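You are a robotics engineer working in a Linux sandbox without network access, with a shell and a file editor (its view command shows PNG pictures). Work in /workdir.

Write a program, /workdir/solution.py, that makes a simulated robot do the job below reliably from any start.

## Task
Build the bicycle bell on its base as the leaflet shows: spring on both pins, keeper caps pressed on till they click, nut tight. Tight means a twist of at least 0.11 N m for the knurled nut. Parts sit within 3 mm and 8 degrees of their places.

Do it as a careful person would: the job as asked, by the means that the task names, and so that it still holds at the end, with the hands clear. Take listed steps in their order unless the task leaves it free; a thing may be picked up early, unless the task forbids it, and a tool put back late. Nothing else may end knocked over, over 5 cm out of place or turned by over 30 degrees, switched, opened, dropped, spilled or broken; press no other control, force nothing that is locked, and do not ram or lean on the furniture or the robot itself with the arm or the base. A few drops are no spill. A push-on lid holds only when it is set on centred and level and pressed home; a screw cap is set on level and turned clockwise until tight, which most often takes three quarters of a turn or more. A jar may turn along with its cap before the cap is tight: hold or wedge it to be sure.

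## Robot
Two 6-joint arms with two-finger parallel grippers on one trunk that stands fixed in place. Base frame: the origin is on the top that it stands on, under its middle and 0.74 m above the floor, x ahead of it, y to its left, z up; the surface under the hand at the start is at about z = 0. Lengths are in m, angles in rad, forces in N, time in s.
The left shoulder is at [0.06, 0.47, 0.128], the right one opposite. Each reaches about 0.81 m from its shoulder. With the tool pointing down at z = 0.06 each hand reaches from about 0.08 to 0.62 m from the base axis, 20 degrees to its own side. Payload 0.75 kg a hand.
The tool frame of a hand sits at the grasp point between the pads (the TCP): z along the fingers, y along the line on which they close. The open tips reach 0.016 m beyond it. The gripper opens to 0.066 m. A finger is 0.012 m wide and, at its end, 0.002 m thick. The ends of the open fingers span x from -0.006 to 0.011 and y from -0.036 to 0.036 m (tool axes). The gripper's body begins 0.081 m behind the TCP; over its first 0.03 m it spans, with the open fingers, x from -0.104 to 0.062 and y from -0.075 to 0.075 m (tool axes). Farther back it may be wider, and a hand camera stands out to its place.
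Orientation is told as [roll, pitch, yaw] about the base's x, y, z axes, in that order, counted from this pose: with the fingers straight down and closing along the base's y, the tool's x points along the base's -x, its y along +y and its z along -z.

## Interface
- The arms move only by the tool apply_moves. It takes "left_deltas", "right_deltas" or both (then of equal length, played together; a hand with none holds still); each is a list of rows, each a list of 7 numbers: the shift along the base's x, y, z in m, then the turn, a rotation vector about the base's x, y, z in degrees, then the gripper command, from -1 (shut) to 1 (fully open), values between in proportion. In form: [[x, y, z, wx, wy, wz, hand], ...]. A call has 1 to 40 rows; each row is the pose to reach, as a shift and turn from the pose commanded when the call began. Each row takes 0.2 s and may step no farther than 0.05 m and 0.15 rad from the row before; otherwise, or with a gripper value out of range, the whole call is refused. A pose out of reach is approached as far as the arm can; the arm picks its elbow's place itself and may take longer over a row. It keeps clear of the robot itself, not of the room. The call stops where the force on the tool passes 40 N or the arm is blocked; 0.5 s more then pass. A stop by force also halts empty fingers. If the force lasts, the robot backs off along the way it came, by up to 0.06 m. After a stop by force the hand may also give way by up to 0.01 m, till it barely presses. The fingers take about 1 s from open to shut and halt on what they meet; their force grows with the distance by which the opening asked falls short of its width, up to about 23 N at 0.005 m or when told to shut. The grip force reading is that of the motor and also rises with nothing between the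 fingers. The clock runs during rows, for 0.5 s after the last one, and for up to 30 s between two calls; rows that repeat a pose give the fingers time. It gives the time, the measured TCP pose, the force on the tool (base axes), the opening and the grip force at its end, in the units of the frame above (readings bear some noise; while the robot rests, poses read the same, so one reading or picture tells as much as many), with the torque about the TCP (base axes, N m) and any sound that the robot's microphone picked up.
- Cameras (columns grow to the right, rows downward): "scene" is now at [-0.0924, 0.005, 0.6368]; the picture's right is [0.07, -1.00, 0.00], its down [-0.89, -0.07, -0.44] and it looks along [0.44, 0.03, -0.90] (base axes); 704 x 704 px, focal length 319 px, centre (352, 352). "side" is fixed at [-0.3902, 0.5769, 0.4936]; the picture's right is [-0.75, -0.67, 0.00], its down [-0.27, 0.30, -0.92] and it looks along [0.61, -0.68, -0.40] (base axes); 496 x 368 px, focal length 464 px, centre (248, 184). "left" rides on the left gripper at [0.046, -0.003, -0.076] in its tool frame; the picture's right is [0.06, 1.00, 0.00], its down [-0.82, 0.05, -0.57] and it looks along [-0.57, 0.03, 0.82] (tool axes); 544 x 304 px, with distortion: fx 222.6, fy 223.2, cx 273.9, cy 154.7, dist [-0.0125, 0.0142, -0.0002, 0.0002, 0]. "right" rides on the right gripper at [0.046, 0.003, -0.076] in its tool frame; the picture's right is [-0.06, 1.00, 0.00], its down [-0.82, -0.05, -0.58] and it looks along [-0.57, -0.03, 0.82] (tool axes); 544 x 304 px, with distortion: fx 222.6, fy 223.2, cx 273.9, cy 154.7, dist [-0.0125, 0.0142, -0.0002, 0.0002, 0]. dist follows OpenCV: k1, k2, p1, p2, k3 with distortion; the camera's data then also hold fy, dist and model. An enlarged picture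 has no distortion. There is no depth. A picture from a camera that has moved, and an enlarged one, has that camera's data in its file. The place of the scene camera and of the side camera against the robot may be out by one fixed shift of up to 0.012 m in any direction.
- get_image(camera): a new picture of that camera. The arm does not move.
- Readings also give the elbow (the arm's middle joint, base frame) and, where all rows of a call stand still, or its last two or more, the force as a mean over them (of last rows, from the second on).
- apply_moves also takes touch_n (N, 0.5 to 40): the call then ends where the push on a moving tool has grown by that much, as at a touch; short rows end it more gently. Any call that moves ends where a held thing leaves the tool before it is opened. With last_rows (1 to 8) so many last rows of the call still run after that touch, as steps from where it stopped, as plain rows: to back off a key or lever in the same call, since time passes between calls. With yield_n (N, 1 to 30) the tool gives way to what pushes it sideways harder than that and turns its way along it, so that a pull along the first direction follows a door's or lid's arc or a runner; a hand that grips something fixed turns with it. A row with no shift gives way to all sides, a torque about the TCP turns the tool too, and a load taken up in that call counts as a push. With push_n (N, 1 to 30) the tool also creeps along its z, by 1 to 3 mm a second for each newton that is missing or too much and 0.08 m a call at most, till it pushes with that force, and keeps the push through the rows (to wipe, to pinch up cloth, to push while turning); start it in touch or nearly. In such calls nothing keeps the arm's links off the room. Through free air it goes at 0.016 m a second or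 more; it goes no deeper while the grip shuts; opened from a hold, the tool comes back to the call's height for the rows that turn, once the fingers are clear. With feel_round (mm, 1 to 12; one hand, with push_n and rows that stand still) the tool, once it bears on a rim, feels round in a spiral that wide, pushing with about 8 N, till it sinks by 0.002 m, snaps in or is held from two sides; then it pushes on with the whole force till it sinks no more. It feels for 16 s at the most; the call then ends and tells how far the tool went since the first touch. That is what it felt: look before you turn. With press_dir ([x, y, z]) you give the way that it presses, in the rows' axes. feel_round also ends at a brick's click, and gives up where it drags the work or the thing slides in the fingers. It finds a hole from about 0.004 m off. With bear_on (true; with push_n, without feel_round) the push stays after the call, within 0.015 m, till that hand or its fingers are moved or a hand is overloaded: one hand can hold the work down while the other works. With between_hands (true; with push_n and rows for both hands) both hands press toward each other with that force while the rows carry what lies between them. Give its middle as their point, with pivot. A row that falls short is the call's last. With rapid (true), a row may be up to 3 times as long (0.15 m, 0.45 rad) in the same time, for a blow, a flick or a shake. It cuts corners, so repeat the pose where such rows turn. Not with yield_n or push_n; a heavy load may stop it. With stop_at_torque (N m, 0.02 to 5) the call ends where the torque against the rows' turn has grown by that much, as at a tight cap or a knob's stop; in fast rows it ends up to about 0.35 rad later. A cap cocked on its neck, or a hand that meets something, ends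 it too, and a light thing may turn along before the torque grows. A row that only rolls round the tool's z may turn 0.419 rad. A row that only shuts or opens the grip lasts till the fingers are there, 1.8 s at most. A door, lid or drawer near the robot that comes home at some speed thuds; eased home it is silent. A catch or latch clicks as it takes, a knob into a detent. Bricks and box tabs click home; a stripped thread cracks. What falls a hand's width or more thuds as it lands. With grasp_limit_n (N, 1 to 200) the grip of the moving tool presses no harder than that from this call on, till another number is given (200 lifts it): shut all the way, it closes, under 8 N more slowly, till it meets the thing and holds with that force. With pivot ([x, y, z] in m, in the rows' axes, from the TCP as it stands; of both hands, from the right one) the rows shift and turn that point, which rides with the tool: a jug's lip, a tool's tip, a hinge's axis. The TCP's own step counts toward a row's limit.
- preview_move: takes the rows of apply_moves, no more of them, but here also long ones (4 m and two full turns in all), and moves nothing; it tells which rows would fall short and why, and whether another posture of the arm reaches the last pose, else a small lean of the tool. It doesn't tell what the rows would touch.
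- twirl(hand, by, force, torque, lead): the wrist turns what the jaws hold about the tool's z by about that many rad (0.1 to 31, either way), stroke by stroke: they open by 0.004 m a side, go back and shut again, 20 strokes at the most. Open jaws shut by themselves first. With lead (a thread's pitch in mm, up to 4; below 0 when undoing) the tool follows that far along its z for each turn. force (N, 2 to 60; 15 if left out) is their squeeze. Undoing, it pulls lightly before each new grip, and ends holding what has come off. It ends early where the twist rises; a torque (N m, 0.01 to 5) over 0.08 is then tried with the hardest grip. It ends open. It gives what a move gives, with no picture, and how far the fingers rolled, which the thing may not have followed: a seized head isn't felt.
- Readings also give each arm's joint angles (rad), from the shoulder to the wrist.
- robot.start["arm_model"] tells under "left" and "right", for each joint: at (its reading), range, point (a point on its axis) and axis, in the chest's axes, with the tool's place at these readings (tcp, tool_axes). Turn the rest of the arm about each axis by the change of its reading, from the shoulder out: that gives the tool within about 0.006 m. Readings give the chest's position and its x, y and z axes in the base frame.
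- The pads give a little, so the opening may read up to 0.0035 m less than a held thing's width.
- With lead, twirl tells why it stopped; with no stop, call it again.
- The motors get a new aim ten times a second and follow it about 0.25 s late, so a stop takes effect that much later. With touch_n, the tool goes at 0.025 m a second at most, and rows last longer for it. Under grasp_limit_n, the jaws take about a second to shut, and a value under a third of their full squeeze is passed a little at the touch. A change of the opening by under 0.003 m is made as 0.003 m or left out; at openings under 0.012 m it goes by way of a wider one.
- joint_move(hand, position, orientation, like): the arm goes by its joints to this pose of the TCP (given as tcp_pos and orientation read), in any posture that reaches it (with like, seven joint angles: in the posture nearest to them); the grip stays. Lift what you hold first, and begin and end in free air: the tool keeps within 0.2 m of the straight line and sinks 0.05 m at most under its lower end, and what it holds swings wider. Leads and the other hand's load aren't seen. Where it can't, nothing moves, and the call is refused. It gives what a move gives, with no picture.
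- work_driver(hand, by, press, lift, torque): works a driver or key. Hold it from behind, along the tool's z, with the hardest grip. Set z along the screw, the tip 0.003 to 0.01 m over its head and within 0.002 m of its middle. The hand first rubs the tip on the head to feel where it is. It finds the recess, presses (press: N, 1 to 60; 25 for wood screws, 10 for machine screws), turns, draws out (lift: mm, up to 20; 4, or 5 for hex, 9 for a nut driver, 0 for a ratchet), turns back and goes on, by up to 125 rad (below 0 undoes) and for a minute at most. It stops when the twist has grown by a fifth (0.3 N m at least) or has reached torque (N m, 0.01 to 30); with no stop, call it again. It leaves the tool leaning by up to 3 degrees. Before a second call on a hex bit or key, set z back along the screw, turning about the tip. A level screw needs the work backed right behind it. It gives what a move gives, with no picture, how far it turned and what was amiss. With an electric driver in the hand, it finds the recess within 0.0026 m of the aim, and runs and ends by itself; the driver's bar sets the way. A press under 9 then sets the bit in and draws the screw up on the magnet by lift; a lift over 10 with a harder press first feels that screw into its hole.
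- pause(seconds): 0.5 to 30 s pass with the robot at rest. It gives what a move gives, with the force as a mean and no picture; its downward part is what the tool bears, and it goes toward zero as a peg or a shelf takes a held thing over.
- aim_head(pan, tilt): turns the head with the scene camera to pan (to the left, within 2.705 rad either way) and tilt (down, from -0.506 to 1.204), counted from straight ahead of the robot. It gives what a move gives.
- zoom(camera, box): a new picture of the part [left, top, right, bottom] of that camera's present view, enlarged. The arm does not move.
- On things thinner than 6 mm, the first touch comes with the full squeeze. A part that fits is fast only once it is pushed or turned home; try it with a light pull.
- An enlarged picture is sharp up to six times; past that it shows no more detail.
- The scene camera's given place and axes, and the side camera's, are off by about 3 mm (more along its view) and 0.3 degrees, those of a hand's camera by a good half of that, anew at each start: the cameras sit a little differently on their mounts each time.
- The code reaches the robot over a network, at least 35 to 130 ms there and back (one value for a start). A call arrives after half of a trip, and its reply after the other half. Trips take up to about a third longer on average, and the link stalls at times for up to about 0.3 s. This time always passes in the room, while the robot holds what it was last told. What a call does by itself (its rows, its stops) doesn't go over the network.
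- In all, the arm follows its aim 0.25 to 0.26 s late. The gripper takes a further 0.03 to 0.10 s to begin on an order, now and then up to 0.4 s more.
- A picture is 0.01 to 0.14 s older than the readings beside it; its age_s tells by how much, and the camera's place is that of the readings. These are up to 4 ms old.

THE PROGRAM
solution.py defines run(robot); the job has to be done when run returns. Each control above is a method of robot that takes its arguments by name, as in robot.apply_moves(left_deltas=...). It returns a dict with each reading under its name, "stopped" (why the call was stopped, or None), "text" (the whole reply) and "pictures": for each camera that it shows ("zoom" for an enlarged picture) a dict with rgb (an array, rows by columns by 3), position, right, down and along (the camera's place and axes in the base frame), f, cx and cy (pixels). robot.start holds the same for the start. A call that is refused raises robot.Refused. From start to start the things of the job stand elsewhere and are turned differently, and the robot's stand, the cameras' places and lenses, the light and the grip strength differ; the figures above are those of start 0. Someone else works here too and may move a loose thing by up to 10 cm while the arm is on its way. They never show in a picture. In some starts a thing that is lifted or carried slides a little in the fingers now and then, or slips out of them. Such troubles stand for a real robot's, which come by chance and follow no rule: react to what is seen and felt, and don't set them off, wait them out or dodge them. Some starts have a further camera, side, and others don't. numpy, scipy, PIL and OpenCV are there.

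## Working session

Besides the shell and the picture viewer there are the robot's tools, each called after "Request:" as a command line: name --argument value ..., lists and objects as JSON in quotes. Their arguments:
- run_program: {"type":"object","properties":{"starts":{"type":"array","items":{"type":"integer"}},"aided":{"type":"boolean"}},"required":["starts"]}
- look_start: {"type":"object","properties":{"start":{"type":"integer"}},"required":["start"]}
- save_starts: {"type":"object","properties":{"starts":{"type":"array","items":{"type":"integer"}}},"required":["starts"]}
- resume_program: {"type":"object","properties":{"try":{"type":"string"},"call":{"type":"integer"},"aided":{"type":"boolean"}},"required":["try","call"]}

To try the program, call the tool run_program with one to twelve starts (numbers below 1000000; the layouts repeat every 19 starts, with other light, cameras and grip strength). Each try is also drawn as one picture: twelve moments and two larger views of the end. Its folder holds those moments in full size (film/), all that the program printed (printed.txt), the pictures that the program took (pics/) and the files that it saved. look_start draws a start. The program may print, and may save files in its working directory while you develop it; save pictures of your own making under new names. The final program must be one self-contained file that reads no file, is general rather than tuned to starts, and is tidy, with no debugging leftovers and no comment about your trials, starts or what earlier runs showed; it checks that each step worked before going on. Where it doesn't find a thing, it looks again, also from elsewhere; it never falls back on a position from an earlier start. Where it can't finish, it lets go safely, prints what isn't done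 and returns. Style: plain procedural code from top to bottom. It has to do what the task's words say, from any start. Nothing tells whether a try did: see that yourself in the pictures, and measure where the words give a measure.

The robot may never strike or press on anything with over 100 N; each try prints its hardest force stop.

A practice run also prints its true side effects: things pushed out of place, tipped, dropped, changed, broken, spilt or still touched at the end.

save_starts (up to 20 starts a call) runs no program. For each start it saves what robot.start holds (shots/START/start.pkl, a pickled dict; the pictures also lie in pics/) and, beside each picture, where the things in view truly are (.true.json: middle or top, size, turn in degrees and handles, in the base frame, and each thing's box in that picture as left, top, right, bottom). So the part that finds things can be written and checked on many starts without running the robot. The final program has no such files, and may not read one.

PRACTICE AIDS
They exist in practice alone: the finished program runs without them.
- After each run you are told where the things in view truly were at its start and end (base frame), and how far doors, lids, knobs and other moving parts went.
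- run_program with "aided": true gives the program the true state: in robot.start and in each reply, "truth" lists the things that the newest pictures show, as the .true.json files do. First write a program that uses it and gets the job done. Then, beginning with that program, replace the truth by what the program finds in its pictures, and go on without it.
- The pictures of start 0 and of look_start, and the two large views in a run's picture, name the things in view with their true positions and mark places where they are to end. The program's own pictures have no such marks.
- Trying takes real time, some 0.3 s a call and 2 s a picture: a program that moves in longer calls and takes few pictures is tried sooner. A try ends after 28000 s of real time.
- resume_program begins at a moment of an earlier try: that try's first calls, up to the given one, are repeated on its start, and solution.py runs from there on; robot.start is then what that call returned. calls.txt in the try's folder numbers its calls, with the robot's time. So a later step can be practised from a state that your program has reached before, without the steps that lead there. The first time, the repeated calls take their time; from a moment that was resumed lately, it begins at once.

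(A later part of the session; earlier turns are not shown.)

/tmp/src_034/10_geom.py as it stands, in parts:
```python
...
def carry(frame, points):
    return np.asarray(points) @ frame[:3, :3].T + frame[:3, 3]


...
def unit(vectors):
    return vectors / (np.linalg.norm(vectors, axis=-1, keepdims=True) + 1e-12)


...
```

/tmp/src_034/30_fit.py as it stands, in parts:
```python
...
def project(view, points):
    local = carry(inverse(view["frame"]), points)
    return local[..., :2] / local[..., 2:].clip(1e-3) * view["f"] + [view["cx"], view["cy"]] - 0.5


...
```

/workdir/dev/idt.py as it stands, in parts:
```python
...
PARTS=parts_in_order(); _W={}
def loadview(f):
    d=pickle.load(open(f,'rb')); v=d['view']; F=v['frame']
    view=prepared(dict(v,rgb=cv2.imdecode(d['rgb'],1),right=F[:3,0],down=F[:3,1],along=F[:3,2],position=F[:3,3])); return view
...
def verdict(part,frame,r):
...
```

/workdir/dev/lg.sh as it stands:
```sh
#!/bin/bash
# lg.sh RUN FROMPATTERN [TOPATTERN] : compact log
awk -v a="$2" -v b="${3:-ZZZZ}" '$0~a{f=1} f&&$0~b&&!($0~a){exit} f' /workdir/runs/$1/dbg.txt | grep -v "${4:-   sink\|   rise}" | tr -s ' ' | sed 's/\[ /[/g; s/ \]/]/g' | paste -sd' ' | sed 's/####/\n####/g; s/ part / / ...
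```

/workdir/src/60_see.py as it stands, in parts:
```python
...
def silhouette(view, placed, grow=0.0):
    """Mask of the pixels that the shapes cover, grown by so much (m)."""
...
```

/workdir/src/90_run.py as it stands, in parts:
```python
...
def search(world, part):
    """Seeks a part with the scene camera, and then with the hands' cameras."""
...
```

```bash
cd /workdir; python - <<'EOF'
import glob,re
for d in sorted(glob.glob('runs/03[123]_*')):
    try: L=open(d+'/dbg.txt').read().split('\n')
    except: continue
    out=[]
    for l in L:
        if 'TRUTH' in l:
            v=[]
            for k in('lever','gear','rotor'):
                m=re.search(k+r' \[[^]]*\] z\[([^]]*)\] y(-?\d+) t(\d+)',l)
                v.append(m.group(2) if m and float(m.group(1).split(',')[0])>.07 else '.')
            s='/'.join(v)
            if not out or out[-1]!=s: out.append(s)
        elif l.startswith('  askew') and abs(float(l.split()[1]))>3.5: out.append('<%s>'%l.split()[1])
    print(d[5:],' '.join(out))
EOF
bash dev/lg.sh 031_start9 "checkpoint.* rotor" "checkpoint.*first ring" | cut -c1-2500
```

```text
031_start10 -90/./. -90/-32/. -90/-32/-90 -90/-32/-91 -90/-32/-89
031_start12 -91/./. -90/./. -88/99/. -88/99/89 -88/99/91 -88/99/94
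031_start13 -89/./. -92/./. -92/-65/. -92/-65/91 -92/-65/92 -92/-65/95 -92/-65/94 -92/-65/96 <6.55> -92/-65/90
031_start14 -89/./. -91/./. -91/-179/. -91/-179/89 -91/-179/88 -91/-179/87 -91/-179/89 -91/-179/88
031_start2 -90/./. -93/./. -93/-130/. -93/-130/-91 -93/-130/-89 -93/-130/-90 -93/-130/-92 -93/-130/-97 -93/-130/-96 <-5.61> -93/-130/-89
031_start3 -89/./. -92/./. -92/-115/. -92/-115/-91 -92/-115/-92 -92/-115/-93 -92/-115/-97 -92/-115/-96 -92/-115/-97 <-7.3> -92/-115/-91
031_start8 88/./. 87/./. 87/66/. 87/66/-91 87/66/-92 87/66/-96 87/66/-98 87/66/-101 87/66/-102 <-11.86> 87/66/-90
031_start9 -90/./. -93/./. -93/50/. -82/49/-93 -82/49/-92 -82/49/-93 -82/49/-91 -82/49/-90 -82/49/-89
032_start11 -90/./. -90/0/. -90/0/90 -90/0/91 -90/0/89 -90/0/88 -90/0/86 <-4.41> -90/0/95 <5.04> -90/0/90
032_start12 -89/./. -89/98/. -89/98/-89 -89/98/-92 -89/98/-90 -89/98/-88 -89/98/-86 -89/98/-83 <6.71> -89/98/-89
032_start14 -89/./. -89/164/. -89/164/89 -89/164/88 -89/164/90 -89/164/95 -89/164/97 -89/164/94 <4.32> -89/164/89
032_start15 -88/./. -88/-65/. -88/-65/90 -88/-65/91 -88/-65/87 -88/-65/83 -88/-65/84 <-6.07> -88/-65/90 -88/./.
032_start16 -89/./. -86/./. -86/16/. -86/16/-89 -86/16/-88 -86/16/-91 -86/16/-89 -86/16/-88
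032_start4 -90/./. -93/./. -93/17/. -93/17/-85 -93/17/-86 -93/17/-84 <5.88> -93/17/-90
032_start5 -88/./. -96/./. -96/-16/. -96/-16/91 -96/-16/92 -96/-16/91 -96/-16/92 -96/-16/91 -96/-16/98 <8.18> -96/-16/94 <3.8> -96/-16/90
032_start9 -90/./. -90/82/. -90/82/94 -90/82/93 -90/82/91
033_start0 -91/./. -91/-90/. -91/-90/-94 -91/-90/7 -91/-90/6 -91/-90/1
033_start1 -89/./. -88/./. -88/-173/. -88/-173/-91 -88/-173/-90 -88/-173/-91 -88/-173/-92
033_start10 
033_start13 
033_start17 -89/./. -91/./. -91/26/. -91/26/91 -91/26/92 -91/26/89 -91/26/87 <-3.56> -91/26/86 <-4.28> -91/26/90
033_start18 -88/./. -89/./. -84/137/. -84/137/-89 -84/137/-90 -84/137/-87
033_start6 -91/./. -91/-89/. -91/-83/91 -91/-83/90 -91/-83/85 <-4.81> -91/-83/91 -91/-73/56
033_start7 -91/./. -91/-89/. -91/-89/91 -92/-89/138

#### checkpoint 598 rotor t=589 travel left 4 [33. 38. 43.] [33. 43.] v162 around 0.63 368 [2.57 2.71 4.22 1.95 1.09 -0.94] v163 identify rotor left [323. 66. 8.] 84 0.51 | true [327. 68. 8.] 90 == plan rotor left 48.0 travel left 4 [65. 55. 39.] [65. 39.] v164 around 0.44 934 [1.07 -6.93 -4.62 1.5 -1.66 -0.53] v165 rotor 0.08 [-5.8 8.95 5.24 5.84 -0.31 1.62] MISHAP rotor it was not at its place 
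#### checkpoint 606 rotor t=606 travel left 4 [55. 46. 48.] [55. 48.] v166 around 0.6 377 [-2.53 0.02 3.22 2.18 -0.08 -0.67] v167 identify rotor left [324. 67. 8.] 84 0.51 | true [327. 68. 8.] 90 == relay rotor left -60.0 travel left 4 [62. 62. 44.] [62. 44.] v168 around 0.47 417 [-0.89 7.19 -5.87 -2.09 -0.62 0.34] v169 rotor 0.52 [0.01 -2.95 3.53 0.35 3.98 -1.05] v170 rotor 0.69 [0.5 -3.16 0.54 0.55 2.76 0.06] v171 rotor 0.58 [0.25 -0.8 -0.14 0.01 0.44 0.01] shut 13.1 1.45 [0.26 2.85 1.15] v172 rotor 0.53 [-0.69 3.06 0.35 0.68 0.12 0.92] v173 rotor 0.58 [0.11 0.2 0.36 0.24 0.11 -0.27] put down [217.88 39.23 15.23] 10.0 travel left 5 [30. 48. 48. 10.] [30. 10.] short 14.78 open True [0.06 1.62 -3.66] 
#### checkpoint 673 rotor t=663 travel left 4 [-2. 41. 42.] [-2. 42.] v174 around 0.43 2302 [-3.85 0.17 -2.37 0.98 0.26 -0.38] v175 identify rotor left [238. 42. 27.] 57 0.09 | true [249. 45. 22.] 90 travel left 4 [44. 52. 31.] [44. 31.] v176 around 0.48 398 [-1.62 -4.63 -2.3 1. -0.39 -0.33] v177 identify rotor left [248. 45. 23.] 83 0.51 | true [249. 45. 22.] 90 == relay rotor left -60.0 travel left 4 [30. 40. 22.] [30. 22.] v178 around 0.5 347 [-1.51 0.65 -0. 1.11 0.21 -0.99] v179 rotor 0.6 [-0.82 0.63 1.66 1.05 5.56 0.47] v180 rotor 0.58 [0.08 -0.83 -0.02 0.09 1.56 -0.09] v181 rotor 0.63 [0.07 -0.3 0.1 -0.07 -0.31 -0.03] shut 13.1 0.77 [0.7 -0.55 0.87] v182 rotor 0.54 [-0.03 0. -0.11 0.23 -0.43 0.28] v183 rotor 0.57 [-0.06 -0.36 -0.03 0.02 0.35 -0.07] put down [217.88 39.23 15.22] 10.0 travel left 5 [14. 23. 54. 9.] [14. 9.] short 15.22 open True [0.37 1.34 -3.61] 
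#### checkpoint 733 rotor t=735 travel left 4 [-2. 42. 44.] [-2. 44.] v184 around 0.43 2302 [-3.71 0.51 -2.34 0.97 0.31 -0.41] v185 identify rotor left [233. 48. 20.] 47 0.15 | true [245. 44. 22.] 90 travel left 4 [45. 54. 33.] [45. 33.] v186 around 0.47 394 [-1.35 -5.52 -2.87 1.23 -0.26 -0.41] v187 identify rotor left [244. 45. 22.] 85 0.55 | true [245. 44. 22.] 90 == relay rotor left -66.0 travel left 4 [33. 38. 20.] [33. 20.] v188 around 0.52 421 [-2.51 1.55 0.71 0.86 -0.03 -0.7] v189 rotor 0.54 [-0.65 0.29 1.26 1.14 4.76 0.08] v190 rotor 0.67 [0.13 -0.98 -0.19 0.12 -0.36 -0.06] v191 rotor 0.64 [0.03 -0.1 0.09 0.25 -0.12 -0.05] shut 13.1 0.18 [0.61 -0.1 -0.01] v192 rotor 0.55 [0.11 0.11 0.4 0.51 0.26 0.66] v193 rotor 0.59 [-0.11 -0. -0.29 0.06 0.22 -0.06] put down [220. 40. 14.] 0.0 travel left 5 [12. 33. 31. 12.] [12. 12.] short 14.14 open True [-0.03 0.02 -3.98] 
#### checkpoint 793 rotor t=812 travel left 5 [-2. 27. 41. 44.] [-2. 44.] v194 around 0.43 2303 [-3.48 0.27 -2.47 0.94 0.27 -0.41] v195 identify rotor left [232. 44. 29.] 38 0.21 | true [232. 45. 33.] 38 travel left 4 [47. 50. 33.] [47. 34.] v196 around 0.46 390 [-1.71 -5.33 -2.87 1.08 -0.35 -0.42] v197 identify rotor left [231. 50. 20.] 6 0.24 | true [232. 45. 33.] 38 MISHAP rotor what was taken for it is something else 
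#### checkpoint 801 rotor t=836 travel left 4 [37. 57. 122.] [37. 122.] board 3.34 0.49 board 3.99 0.53 board 3.36 0.1 board 2.91 0.04 board 2.84 0.08 travel right 4 [119. 90. 70.] [119. 70.] v198 around 0.54 2181 [4. 2.44 4.33 0.51 0.26 -1.1] travel right 4 [86. 49. 45.] [86. 45.] v199 around 0.57 2291 [-0.43 0.47 1.11 -0.3 0.04 -0.72] travel right 5 [58. 63. 32. 28.] [58. 28.] REPLY None right hand out of reach, approached as far as the arm can: row 3 (row 3: joint 5 at its end (1 is at the shoulder); short by 0.004 m and 0.052 rad) v200 around 0.56 1668 [-4.97 2.88 3.46 -0.09 -0.23 -1.62] travel right 4 [79. 66. 49.] [79. 49.] v201 around 0.53 1745 [-1.54 1.77 0.82 0.49 0.18 -0.01] travel right 4 [56. 59. 44.] [56. 44.] v202 around 0.5 2565 [1.28 6.81 4.37 0.87 -0.49 -0.28] v203 identify rotor right [236. 52. 25.] 86 0.27 | true [232. 45. 33.] 38 travel right 4 [60. 65. 66.] [60. 66.] v204 around 0.52 1363 [1.58 5.28 -2.91 -0.31 0.2 -0.89] travel right 4 [67. 71. 125.] [67. 125.] travel left 4 [121. 90. 90.] [121. 90.] v205 around 0.57 505 [-3.26 0.22 -1.06 1.66 0.21 -0.4] travel left 4 [93. 113. 119.] [93. 119.] travel right 4 [121. 73. 65.] [121. 65.] v206 around 0.54 1115 [-2.52 2.22 0.19 0.51 -0.64 -0.35] travel right 4 [69. 43. 44.] [69. 44.] v207 around 0.54 1098 [-0.93 1.6 3.53 0.39 -0.34 -0.19] travel right 4 [52. 54. 124.] [52. 124.] travel left 4 [118. 45. 44.] [118. 44.] v208 around 0.0 0 [0. 0. 0. 0. 0. 0.] travel left 4 [42. 48. 134.] [42. 134.] v209 around 0.47 136 [1.87 7.05 -11.27 -0.91 2.78 0.04] travel left 4 [150. 123. 123.] [150. 123.] travel right 4 [121. 38. 33.] [121. 33.] v210 around 0.67 461 [3.62 1.33 0.34 0.17 -1.49 -0.58] travel right 4 [30. 35. 104.] [30. 104.] v211 around 0.79 731 [0.08 -0.98 2.43 0.8 -0.2 -0.29] travel right 4 [116. 125.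 125.] [116. 125.] travel left 4 [122. 43. 43.] [122. 44.] v212 around 0.45 2052 [-2.91 0.47 -1. 1.39 -0.18 -0.41] v213 identify rotor left [227. 39. 23.] 98 0.2 | true [232. 45. 33.] 38 travel left 4 [46. 56. 39.] [46. 39.] v214 around 0.6 332 [-2.37 -4.5 -3.01 1.1 -0.28 -0.34] v215 identify rotor left [231. 46. 28.] 10 0.2 | true [232. 45. 33.] 38 MISHAP rotor what was taken for it is something else 
#### checkpoint 870 rotor t=987 travel left 4 [44. 47. 121.] [44. 121.] board 3.34 0.49 board 4.0 0.52 board 3.36 0.1 board 2.9 0.04 board 2.85 0.07 travel right 4 [120. 90. 70.] [120. 70.] v216 around 0.55 2121 [3.63 1.44 4.47 0.52 0.21 -1.12] travel right 4 [90. 50. 45.] [90. 45.] v217 around 0.57 2337 [-0.06 0.51 0.47 -0.33 0.22 -0.58] travel right 5 [61. 62. 32. 28.] [61. 28.] v218 around 0.5 1327 [1.76 4.99 5.29 0.9 -0.38 -0.97] travel right 5 [29. 43. 65. 49.] [29. 49.] v219 around 0.51 1747 [-1.6 1.85 1.05 0.47 0.17 -0.11] travel right 4 [61. 59. 44.] [61. 44.] v220 around 0.5 2624 [1.23 6.67 4.52 0.87 -0.46 -0.33] travel right 4 [62. 66. 66.] [62. 66.] v221 around 0.51 1401 [1.69 5.26 -2.78 -0.33 0.22 -0.94] travel right 4 [76. 75. 125.] [76. 125.] travel left 4 [120. 90. 90.] [120. 90.] v222 around 0.55 474 [-1.41 1.19 -0.73 1.61 0.55 -0.46] v223 identify rotor left [220. 53. 23.] 100 0.17 | true [232. 45. 33.] 38 travel left 4 [95. 115. 120.] [95. 120.] travel right 4 [121. 73. 65.] [121. 65.] v224 around 0.53 1134 [-2.69 2.25 0.63 0.45 -0.6 -0.41] travel right 4 [75. 44. 44.] [75. 44.] v225 around 0.54 1095 [-0.54 1.71 4.23 0.35 -0.23 -0.22] travel right 4 [52. 54. 124.] [52. 124.] travel left 4 [119. 44. 44.] [119. 44.] v226 around 0.0 0 [0. 0. 0. 0. 0. 0.] travel left 4 [42. 48. 134.] [42. 134.] v227 around 0.43 130 [0.74 7.12 -6.58 -0.31 2.64 0.31] travel left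 4 [151. 123. 123.] [151. 123.] travel right 4 [119. 38. 33.] [119. 33.] v228 around 0.37 494 [-1. 3.85 -3.45 -2.41 -1.67 1.63] travel right 4 [31. 37. 104.] [31. 104.] v229 around 0.79 869 [2.36 -2.78 3.98 0.41 -0.4 -0.04] travel right 4 [123. 127. 127.] [123. 127.] travel left 4 [122. 43. 43.] [122. 44.] v230 around 0.44 2062 [-3.17 0.59 -1.02 1.38 -0.17 -0.4] v231 identify rotor left [231. 45. 28.] 46 0.17 | true [232. 45. 33.] 38 travel left 4 [45. 56. 39.] [45. 39.] v232 around 0.61 333 [-2.91 -4.38 -3.09 1.06 -0.33 -0.39] v233 identify rotor left [230. 49. 19.] 4 0.2 | true [232. 45. 33.] 38 == plan rotor left -24.0 travel left 4 [37. 38. 19.] [37. 19.] v234 around 0.65 441 [-0.55 4.6 -0.17 -0.81 1.01 -0.08] v235 rotor 0.13 [3.52 -6.26 8.88 -1.59 0.25 4.12] MISHAP rotor it was not at its place 
#### checkpoint 943 rotor t=1153 travel left 4 [25. 40. 120.] [25. 120.] board 3.34 0.49 board 3.99 0.52 board 3.36 0.09 board 2.91 0.04 board 2.84 0.06 v236 identify rotor scene [233. 46. 29.] 39 0.19 | true [232. 45. 33.] 38 travel right 4 [123. 90. 70.] [123. 70.] v237 around 0.55 2119 [3.48 1.34 4.75 0.55 0.17 -1.23] travel right 4 [98. 51. 45.] [98. 45.] v238 around 0.56 2360 [-0.23 0.31 0.36 -0.34 0.2 -0.58] travel right 4 [61. 64. 124.] [61. 124.] travel left 4 [118. 41. 31.] [118. 31.] v239 around 0.51 1178 [-4.08 -0.72 -0.03 1.17 0.55 -0.07] travel left 4 [51. 67. 118.] [51. 118.] travel right 4 [121. 66. 49.] [121. 49.] v240 around 0.52 1741 [-1.78 1.79 1.01 0.46 0.2 -0.19] travel right 4 [68. 58. 44.] [68. 44.] v241 around 0.51 2640 [1.45 6.65 4.77 0.86 -0.45 -0.4] v242 identify rotor right [237. 53. 23.] 84 0.28 | true [232. 45. 33.] 38 travel right 4 [61. 66. 66.] [61. 66.] v243 around 0.51 1406 [1.88 5.12 -2.71 -0.29 0.25 -1.01] travel right 4 [84. 81. 125.] [84.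 125.] travel left 4 [117. 90. 90.] [117. 90.] v244 around 0.56 477 [-2.7 0.58 -1.42 1.59 0.35 -0.37] v245 identify rotor left [229. 43. 29.] 38 0.22 | true [232. 45. 33.] 38 v246 identify rotor left [223. 53. 19.] 3 0.14 | true [232. 45. 33.] 38 travel left 4 [95. 115. 119.] [95. 119.] travel right 4 [122. 73. 65.] [122. 65.] v247 around 0.54 1143 [-2.6 2.33 0.64 0.42 -0.61 -0.47] travel right 4 [81. 44. 44.] [81. 44.] v248 around 0.55 1101 [-1.45 1.93 3.98 0.34 -0.38 -0.3] travel right 4 [51. 53. 124.] [51. 124.] travel left 4 [119. 44. 44.] [119. 44.] v249 around 0.0 0 [0. 0. 0. 0. 0. 0.] travel left 4 [42. 48. 134.] [42. 134.] v250 around 0.45 134 [1.04 6.2 -8.99 -0.49 2.52 0.04] travel left 4 [149. 123. 123.] [149. 123.] travel right 4 [120. 38. 33.] [120. 33.] v251 around 0.66 500 [2.27 1.63 -0.12 0.09 -1.69 -0.72] travel right 4 [34. 38. 104.] [34. 104.] v252 around 0.8 727 [-0.02 -0.97 2.44 0.78 -0.2 -0.41] travel right 4 [128. 125. 125.] [128. 125.] travel left 4 [122. 45. 44.] [122. 44.] v253 around 0.43 2055 [-3.17 0.4 -1.06 1.41 -0.22 -0.41] v254 identify rotor left [228. 39. 23.] 99 0.2 | true [232. 45. 33.] 38 travel left 4 [48. 56. 40.] [48. 40.] v255 around 0.6 332 [-2.51 -4.17 -3. 1.02 -0.29 -0.35] v256 identify rotor left [230. 49. 19.] 2 0.19 | true [232. 45. 33.] 38 == shove rotor left [0.02 0.03 0.] travel left 5 [36. 47. 30. 29.] [36. 31.] v257 around 0.54 459 [-2.81 0.67 -0.78 1.01 -0.82 -0.4] v258 rotor 0.07 [-2.25 9.47 -3.62 0.16 0.75 -1.37] v259 rotor 0.07 [4
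#### checkpoint 1047 rotor t=1329 travel left 4 [25. 43. 45.] [25. 45.] v260 around 0.43 1807 [-2.95 -0.07 -1.76 1.27 -0.1 -0.33] v261 identify rotor left [257. 64. 22.] 86 0.55 | true [257. 62. 22.] 90 == relay rotor left -60.0 travel left 4 [41. 38. 39.] [41. 39.] v262 around 0.42 484 [-0.17 -3.62 4.13 1.11 -0.29 -0.84] v263 rotor 0.63 [-1.47 -2.15 -1.11 0.23 4.04 0.34] v264 rotor 0.62 [0.65 -0.76 0.1 0.31 0.76 -0.13] v265 rotor 0.65 [0.2 -0.18 -0.2 0.12 0.11 -0.03] shut 13.1 0.88 [0.66 0.16 0.84] v266 rotor 0.56 [-0.26 0.17 0.31 0.09 0.94 0.63] v267 rotor 0.61 [0.04 0.24 0. -0.04 0.25 -0.1] put down [200. 60. 14.] 0.0 travel left 5 [34. 33. 36. 28.] [34. 28.] short 7.21 open True [-1.11 1.03 -2.92] 
#### checkpoint 1115 rotor t=1394 travel left 5 [15. 29. 43. 43.] [15. 43.] v268 around 0.4 1961 [-3.05 -0.42 -1.31 1.26 -0.27 -0.31] v269 identify rotor left [205. 67. 27.] 0 0.69 | true [205. 66. 27.] 0 == plan rotor right -12.0 travel left 4 [45. 45. 120.] [45. 120.] travel right 4 [121. 25. 37.] [121. 37.] v270 around 0.47 1401 [-3.5 8.77 -0.33 -0.03 -1.11 -0.79] v271 rotor 0.67 [-0.02 -2.28 -1.03 -0.16 0.75 0.17] v272 rotor 0.59 [1. 0.19 -0.5 -0.11 0.16 0.62] v273 rotor 0.59 [0.09 0.03 0.23 -0.07 -0.01 0.11] shut 12.8 -0.72 [0.09 0.59 -0.62] v274 rotor 0.59 [0.36 -0.23 0.33 -1.57 0.09 0.1] v275 rotor 0.57 [-0.25 0.19 -0.12 0.08 0.05 -0.05] travel right 5 [23. 39. 41. 24.] [23. 24.] REPLY None right hand out of reach, approached as far as the arm can: row 8 (row 8: the arm is stretched; short by 0.007 m and 0.0 rad) v276 rotor 0.58 [0.12 -0.09 0.68 0.18 -0.16 1.75] v277 fixed 0.46 [-7.1 3.12 0.79 0.81 0.38 -2.1] [-3.12 3.8 6.36] [3.59 -0.93 -0.62] v278 fixed 0.57 [0.13 -0.12 -0.3 0.04 -0.01 0.04] [-0.85 0.24 3.63] [3.03 -0.18 1.46] at [-69.7 104.97 113.5 -0.16 -3.19 -134.87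] v279 rotor 0.6 [0.17 0.02 -1.14 -0.1 -0.22 0.19] v280 fixed 0.64 [0.76 -4.1 -2.79 -0.93 -0.04 -0.74] [-0.88 0.51 3.87] [3.03 -0.14 1.42] at [-1.21 2.75 75.41 0.52 -0.08 0.89] v281 rotor 0.56 [-0.4 -0.21 0.26 -0.01 -0.02 0.11] v282 fixed 0.71 [-0.3 0.07 0.33 -0.1 -0.06 -0.78] [-1.64 2.79 6.77] [3.48 -0.94 2.18] at [-0.27 -1.25 41.35 0.26 -0.09 0.74] short 0.54 seated True [-0.34 -0.44 0.95 0.24 0.09 0.36] open True [-0.3 -0.2 -1.3] v283 fixed 0.66 [-0.06 0.02 -0.38 0.18 0.18 3.41] [-1.29 2.58 6.45] [3.58 -0.98 2.97] v284 fixed 0.69 [-0.04 -0.01 0.07 -0.07 -0.12 0.11] [-1.32 2.87 6.81] [3.32 -1.01 -0.45] v285 rotor 0.61 [-0.41 -0.23 -0.27 0.01 0.2 -3.61] v286 rotor 0.61 [-0.44 -0.2 -0.36 0.05 0.21 -3.63] off rotor [-0.41 -0.23 -0.27] -3.25 0.2 TRUTH bell yaw -90.4 lever [0.26, -0.031] z[0.078, 0.095] y-82 t0; spring [0.252, -0.062] z[0.078, 0.085] y83 t0; gear [0.29, -0.06] z[0.078, 0.087] y49 t0; rotor [0.27, -0.06] z[0.078, 0.104] y-93 t0
```

```bash
cd /workdir; cat > /tmp/rib.py <<'EOF'
exec(open('/workdir/dev/idt.py').read())
rows=[]
for f in sorted(glob.glob('/workdir/runs/0[34]*/v/id_*.pkl')):
    r=pickle.load(open(f,'rb'))
    if r['part']!='spring' or r['like']<0.15 or not r['truth']: continue
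    run=os.path.dirname(os.path.dirname(f)); view=loadview('%s/v/%03d.pkl'%(run,r['n'])); part=PARTS[1]; frame=r['frame']
    inside=silhouette(view,[(part['shape'],frame)])
    if inside.sum()<20: continue
    along=unit(np.diff(project(view,carry(frame,[[-MM,0,0],[MM,0,0]])),axis=0)[0])
    ribs=np.abs(along[0]*view['gx']+along[1]*view['gy']).sum(2)[inside]
    old=np.median(np.hypot(view['gx'],view['gy']).sum(2)[inside])/(6*view['grain'])
    rows.append((verdict(part,frame,r),view['camera']=='scene',r['like'],old,np.median(ribs)/view['grain'],np.median(ribs),f[14:-4]))
for v in ('good','posed','false'):
  for sc in (True,False):
    R=[x for x in rows if x[0]==v and x[1]==sc]
    print(v,'scene' if sc else 'hand',len(R))
    for x in sorted(R,key=lambda x:-x[2] if v=='false' else x[4])[:9]: print('   like %.2f old %.1f ribs/grain %.1f ribs %.3f %s'%x[2:])
EOF
python /tmp/rib.py
```

```text
good scene 4
   like 0.51 old 5.8 ribs/grain 14.5 ribs 0.070 040_start11/v/id_143
   like 0.82 old 12.1 ribs/grain 49.8 ribs 0.199 033_start0/v/id_041
   like 0.84 old 11.8 ribs/grain 50.5 ribs 0.204 033_start0/v/id_044
   like 0.73 old 13.6 ribs/grain 54.1 ribs 0.162 040_start5/v/id_034
good hand 6
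   like 0.27 old 6.4 ribs/grain 22.6 ribs 0.077 040_start11/v/id_044
   like 0.76 old 7.9 ribs/grain 31.9 ribs 0.137 040_start5/v/id_037
   like 0.50 old 9.9 ribs/grain 38.6 ribs 0.168 033_start0/v/id_055
   like 0.45 old 9.8 ribs/grain 38.9 ribs 0.117 040_start11/v/id_080
   like 0.59 old 12.1 ribs/grain 54.2 ribs 0.162 040_start11/v/id_152
   like 0.46 old 15.0 ribs/grain 65.0 ribs 0.195 033_start0/v/id_090
posed scene 6
   like 0.45 old 4.6 ribs/grain 12.5 ribs 0.061 040_start11/v/id_038
   like 0.46 old 4.9 ribs/grain 13.3 ribs 0.065 040_start11/v/id_077
   like 0.53 old 6.7 ribs/grain 17.8 ribs 0.085 040_start11/v/id_144
   like 0.51 old 6.9 ribs/grain 26.8 ribs 0.132 040_start11/v/id_039
   like 0.49 old 6.5 ribs/grain 27.3 ribs 0.134 040_start11/v/id_076
   like 0.65 old 13.6 ribs/grain 57.1 ribs 0.171 040_start5/v/id_035
posed hand 13
   like 0.25 old 7.4 ribs/grain 11.1 ribs 0.036 033_start0/v/id_061
   like 0.21 old 6.9 ribs/grain 11.3 ribs 0.037 033_start0/v/id_088
   like 0.23 old 9.3 ribs/grain 32.3 ribs 0.112 033_start0/v/id_063
   like 0.28 old 8.5 ribs/grain 36.4 ribs 0.135 040_start11/v/id_042
   like 0.32 old 11.3 ribs/grain 38.3 ribs 0.115 033_start0/v/id_108
   like 0.29 old 11.7 ribs/grain 40.2 ribs 0.121 033_start0/v/id_100
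   like 0.40 old 11.0 ribs/grain 41.5 ribs 0.124 033_start0/v/id_104
   like 0.46 old 11.9 ribs/grain 47.8 ribs 0.182 033_start0/v/id_098
   like 0.50 old 12.1 ribs/grain 51.7 ribs 0.155 040_start11/v/id_147
false scene 8
   like 0.45 old 2.9 ribs/grain 2.6 ribs 0.013 040_start11/v/id_078
   like 0.37 old 3.3 ribs/grain 2.5 ribs 0.012 040_start11/v/id_037
   like 0.36 old 2.9 ribs/grain 2.3 ribs 0.011 040_start11/v/id_046
   like 0.36 old 3.0 ribs/grain 2.5 ribs 0.012 040_start11/v/id_145
   like 0.35 old 3.1 ribs/grain 2.2 ribs 0.011 040_start11/v/id_045
   like 0.33 old 3.4 ribs/grain 3.0 ribs 0.015 040_start11/v/id_142
   like 0.29 old 3.2 ribs/grain 2.3 ribs 0.011 040_start11/v/id_075
   like 0.29 old 3.2 ribs/grain 3.1 ribs 0.015 040_start11/v/id_040
false hand 10
   like 0.37 old 0.5 ribs/grain 1.2 ribs 0.004 040_start11/v/id_050
   like 0.35 old 2.2 ribs/grain 1.4 ribs 0.004 040_start11/v/id_067
   like 0.35 old 16.2 ribs/grain 26.5 ribs 0.086 040_start11/v/id_061
   like 0.33 old 3.5 ribs/grain 4.3 ribs 0.013 040_start11/v/id_053
   like 0.32 old 4.4 ribs/grain 3.9 ribs 0.012 040_start11/v/id_063
   like 0.24 old 1.3 ribs/grain 2.3 ribs 0.008 033_start0/v/id_071
   like 0.22 old 2.8 ribs/grain 1.6 ribs 0.005 040_start11/v/id_072
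   like 0.20 old 0.5 ribs/grain 1.5 ribs 0.005 040_start11/v/id_060
   like 0.18 old 3.7 ribs/grain 1.8 ribs 0.006 040_start11/v/id_052
```

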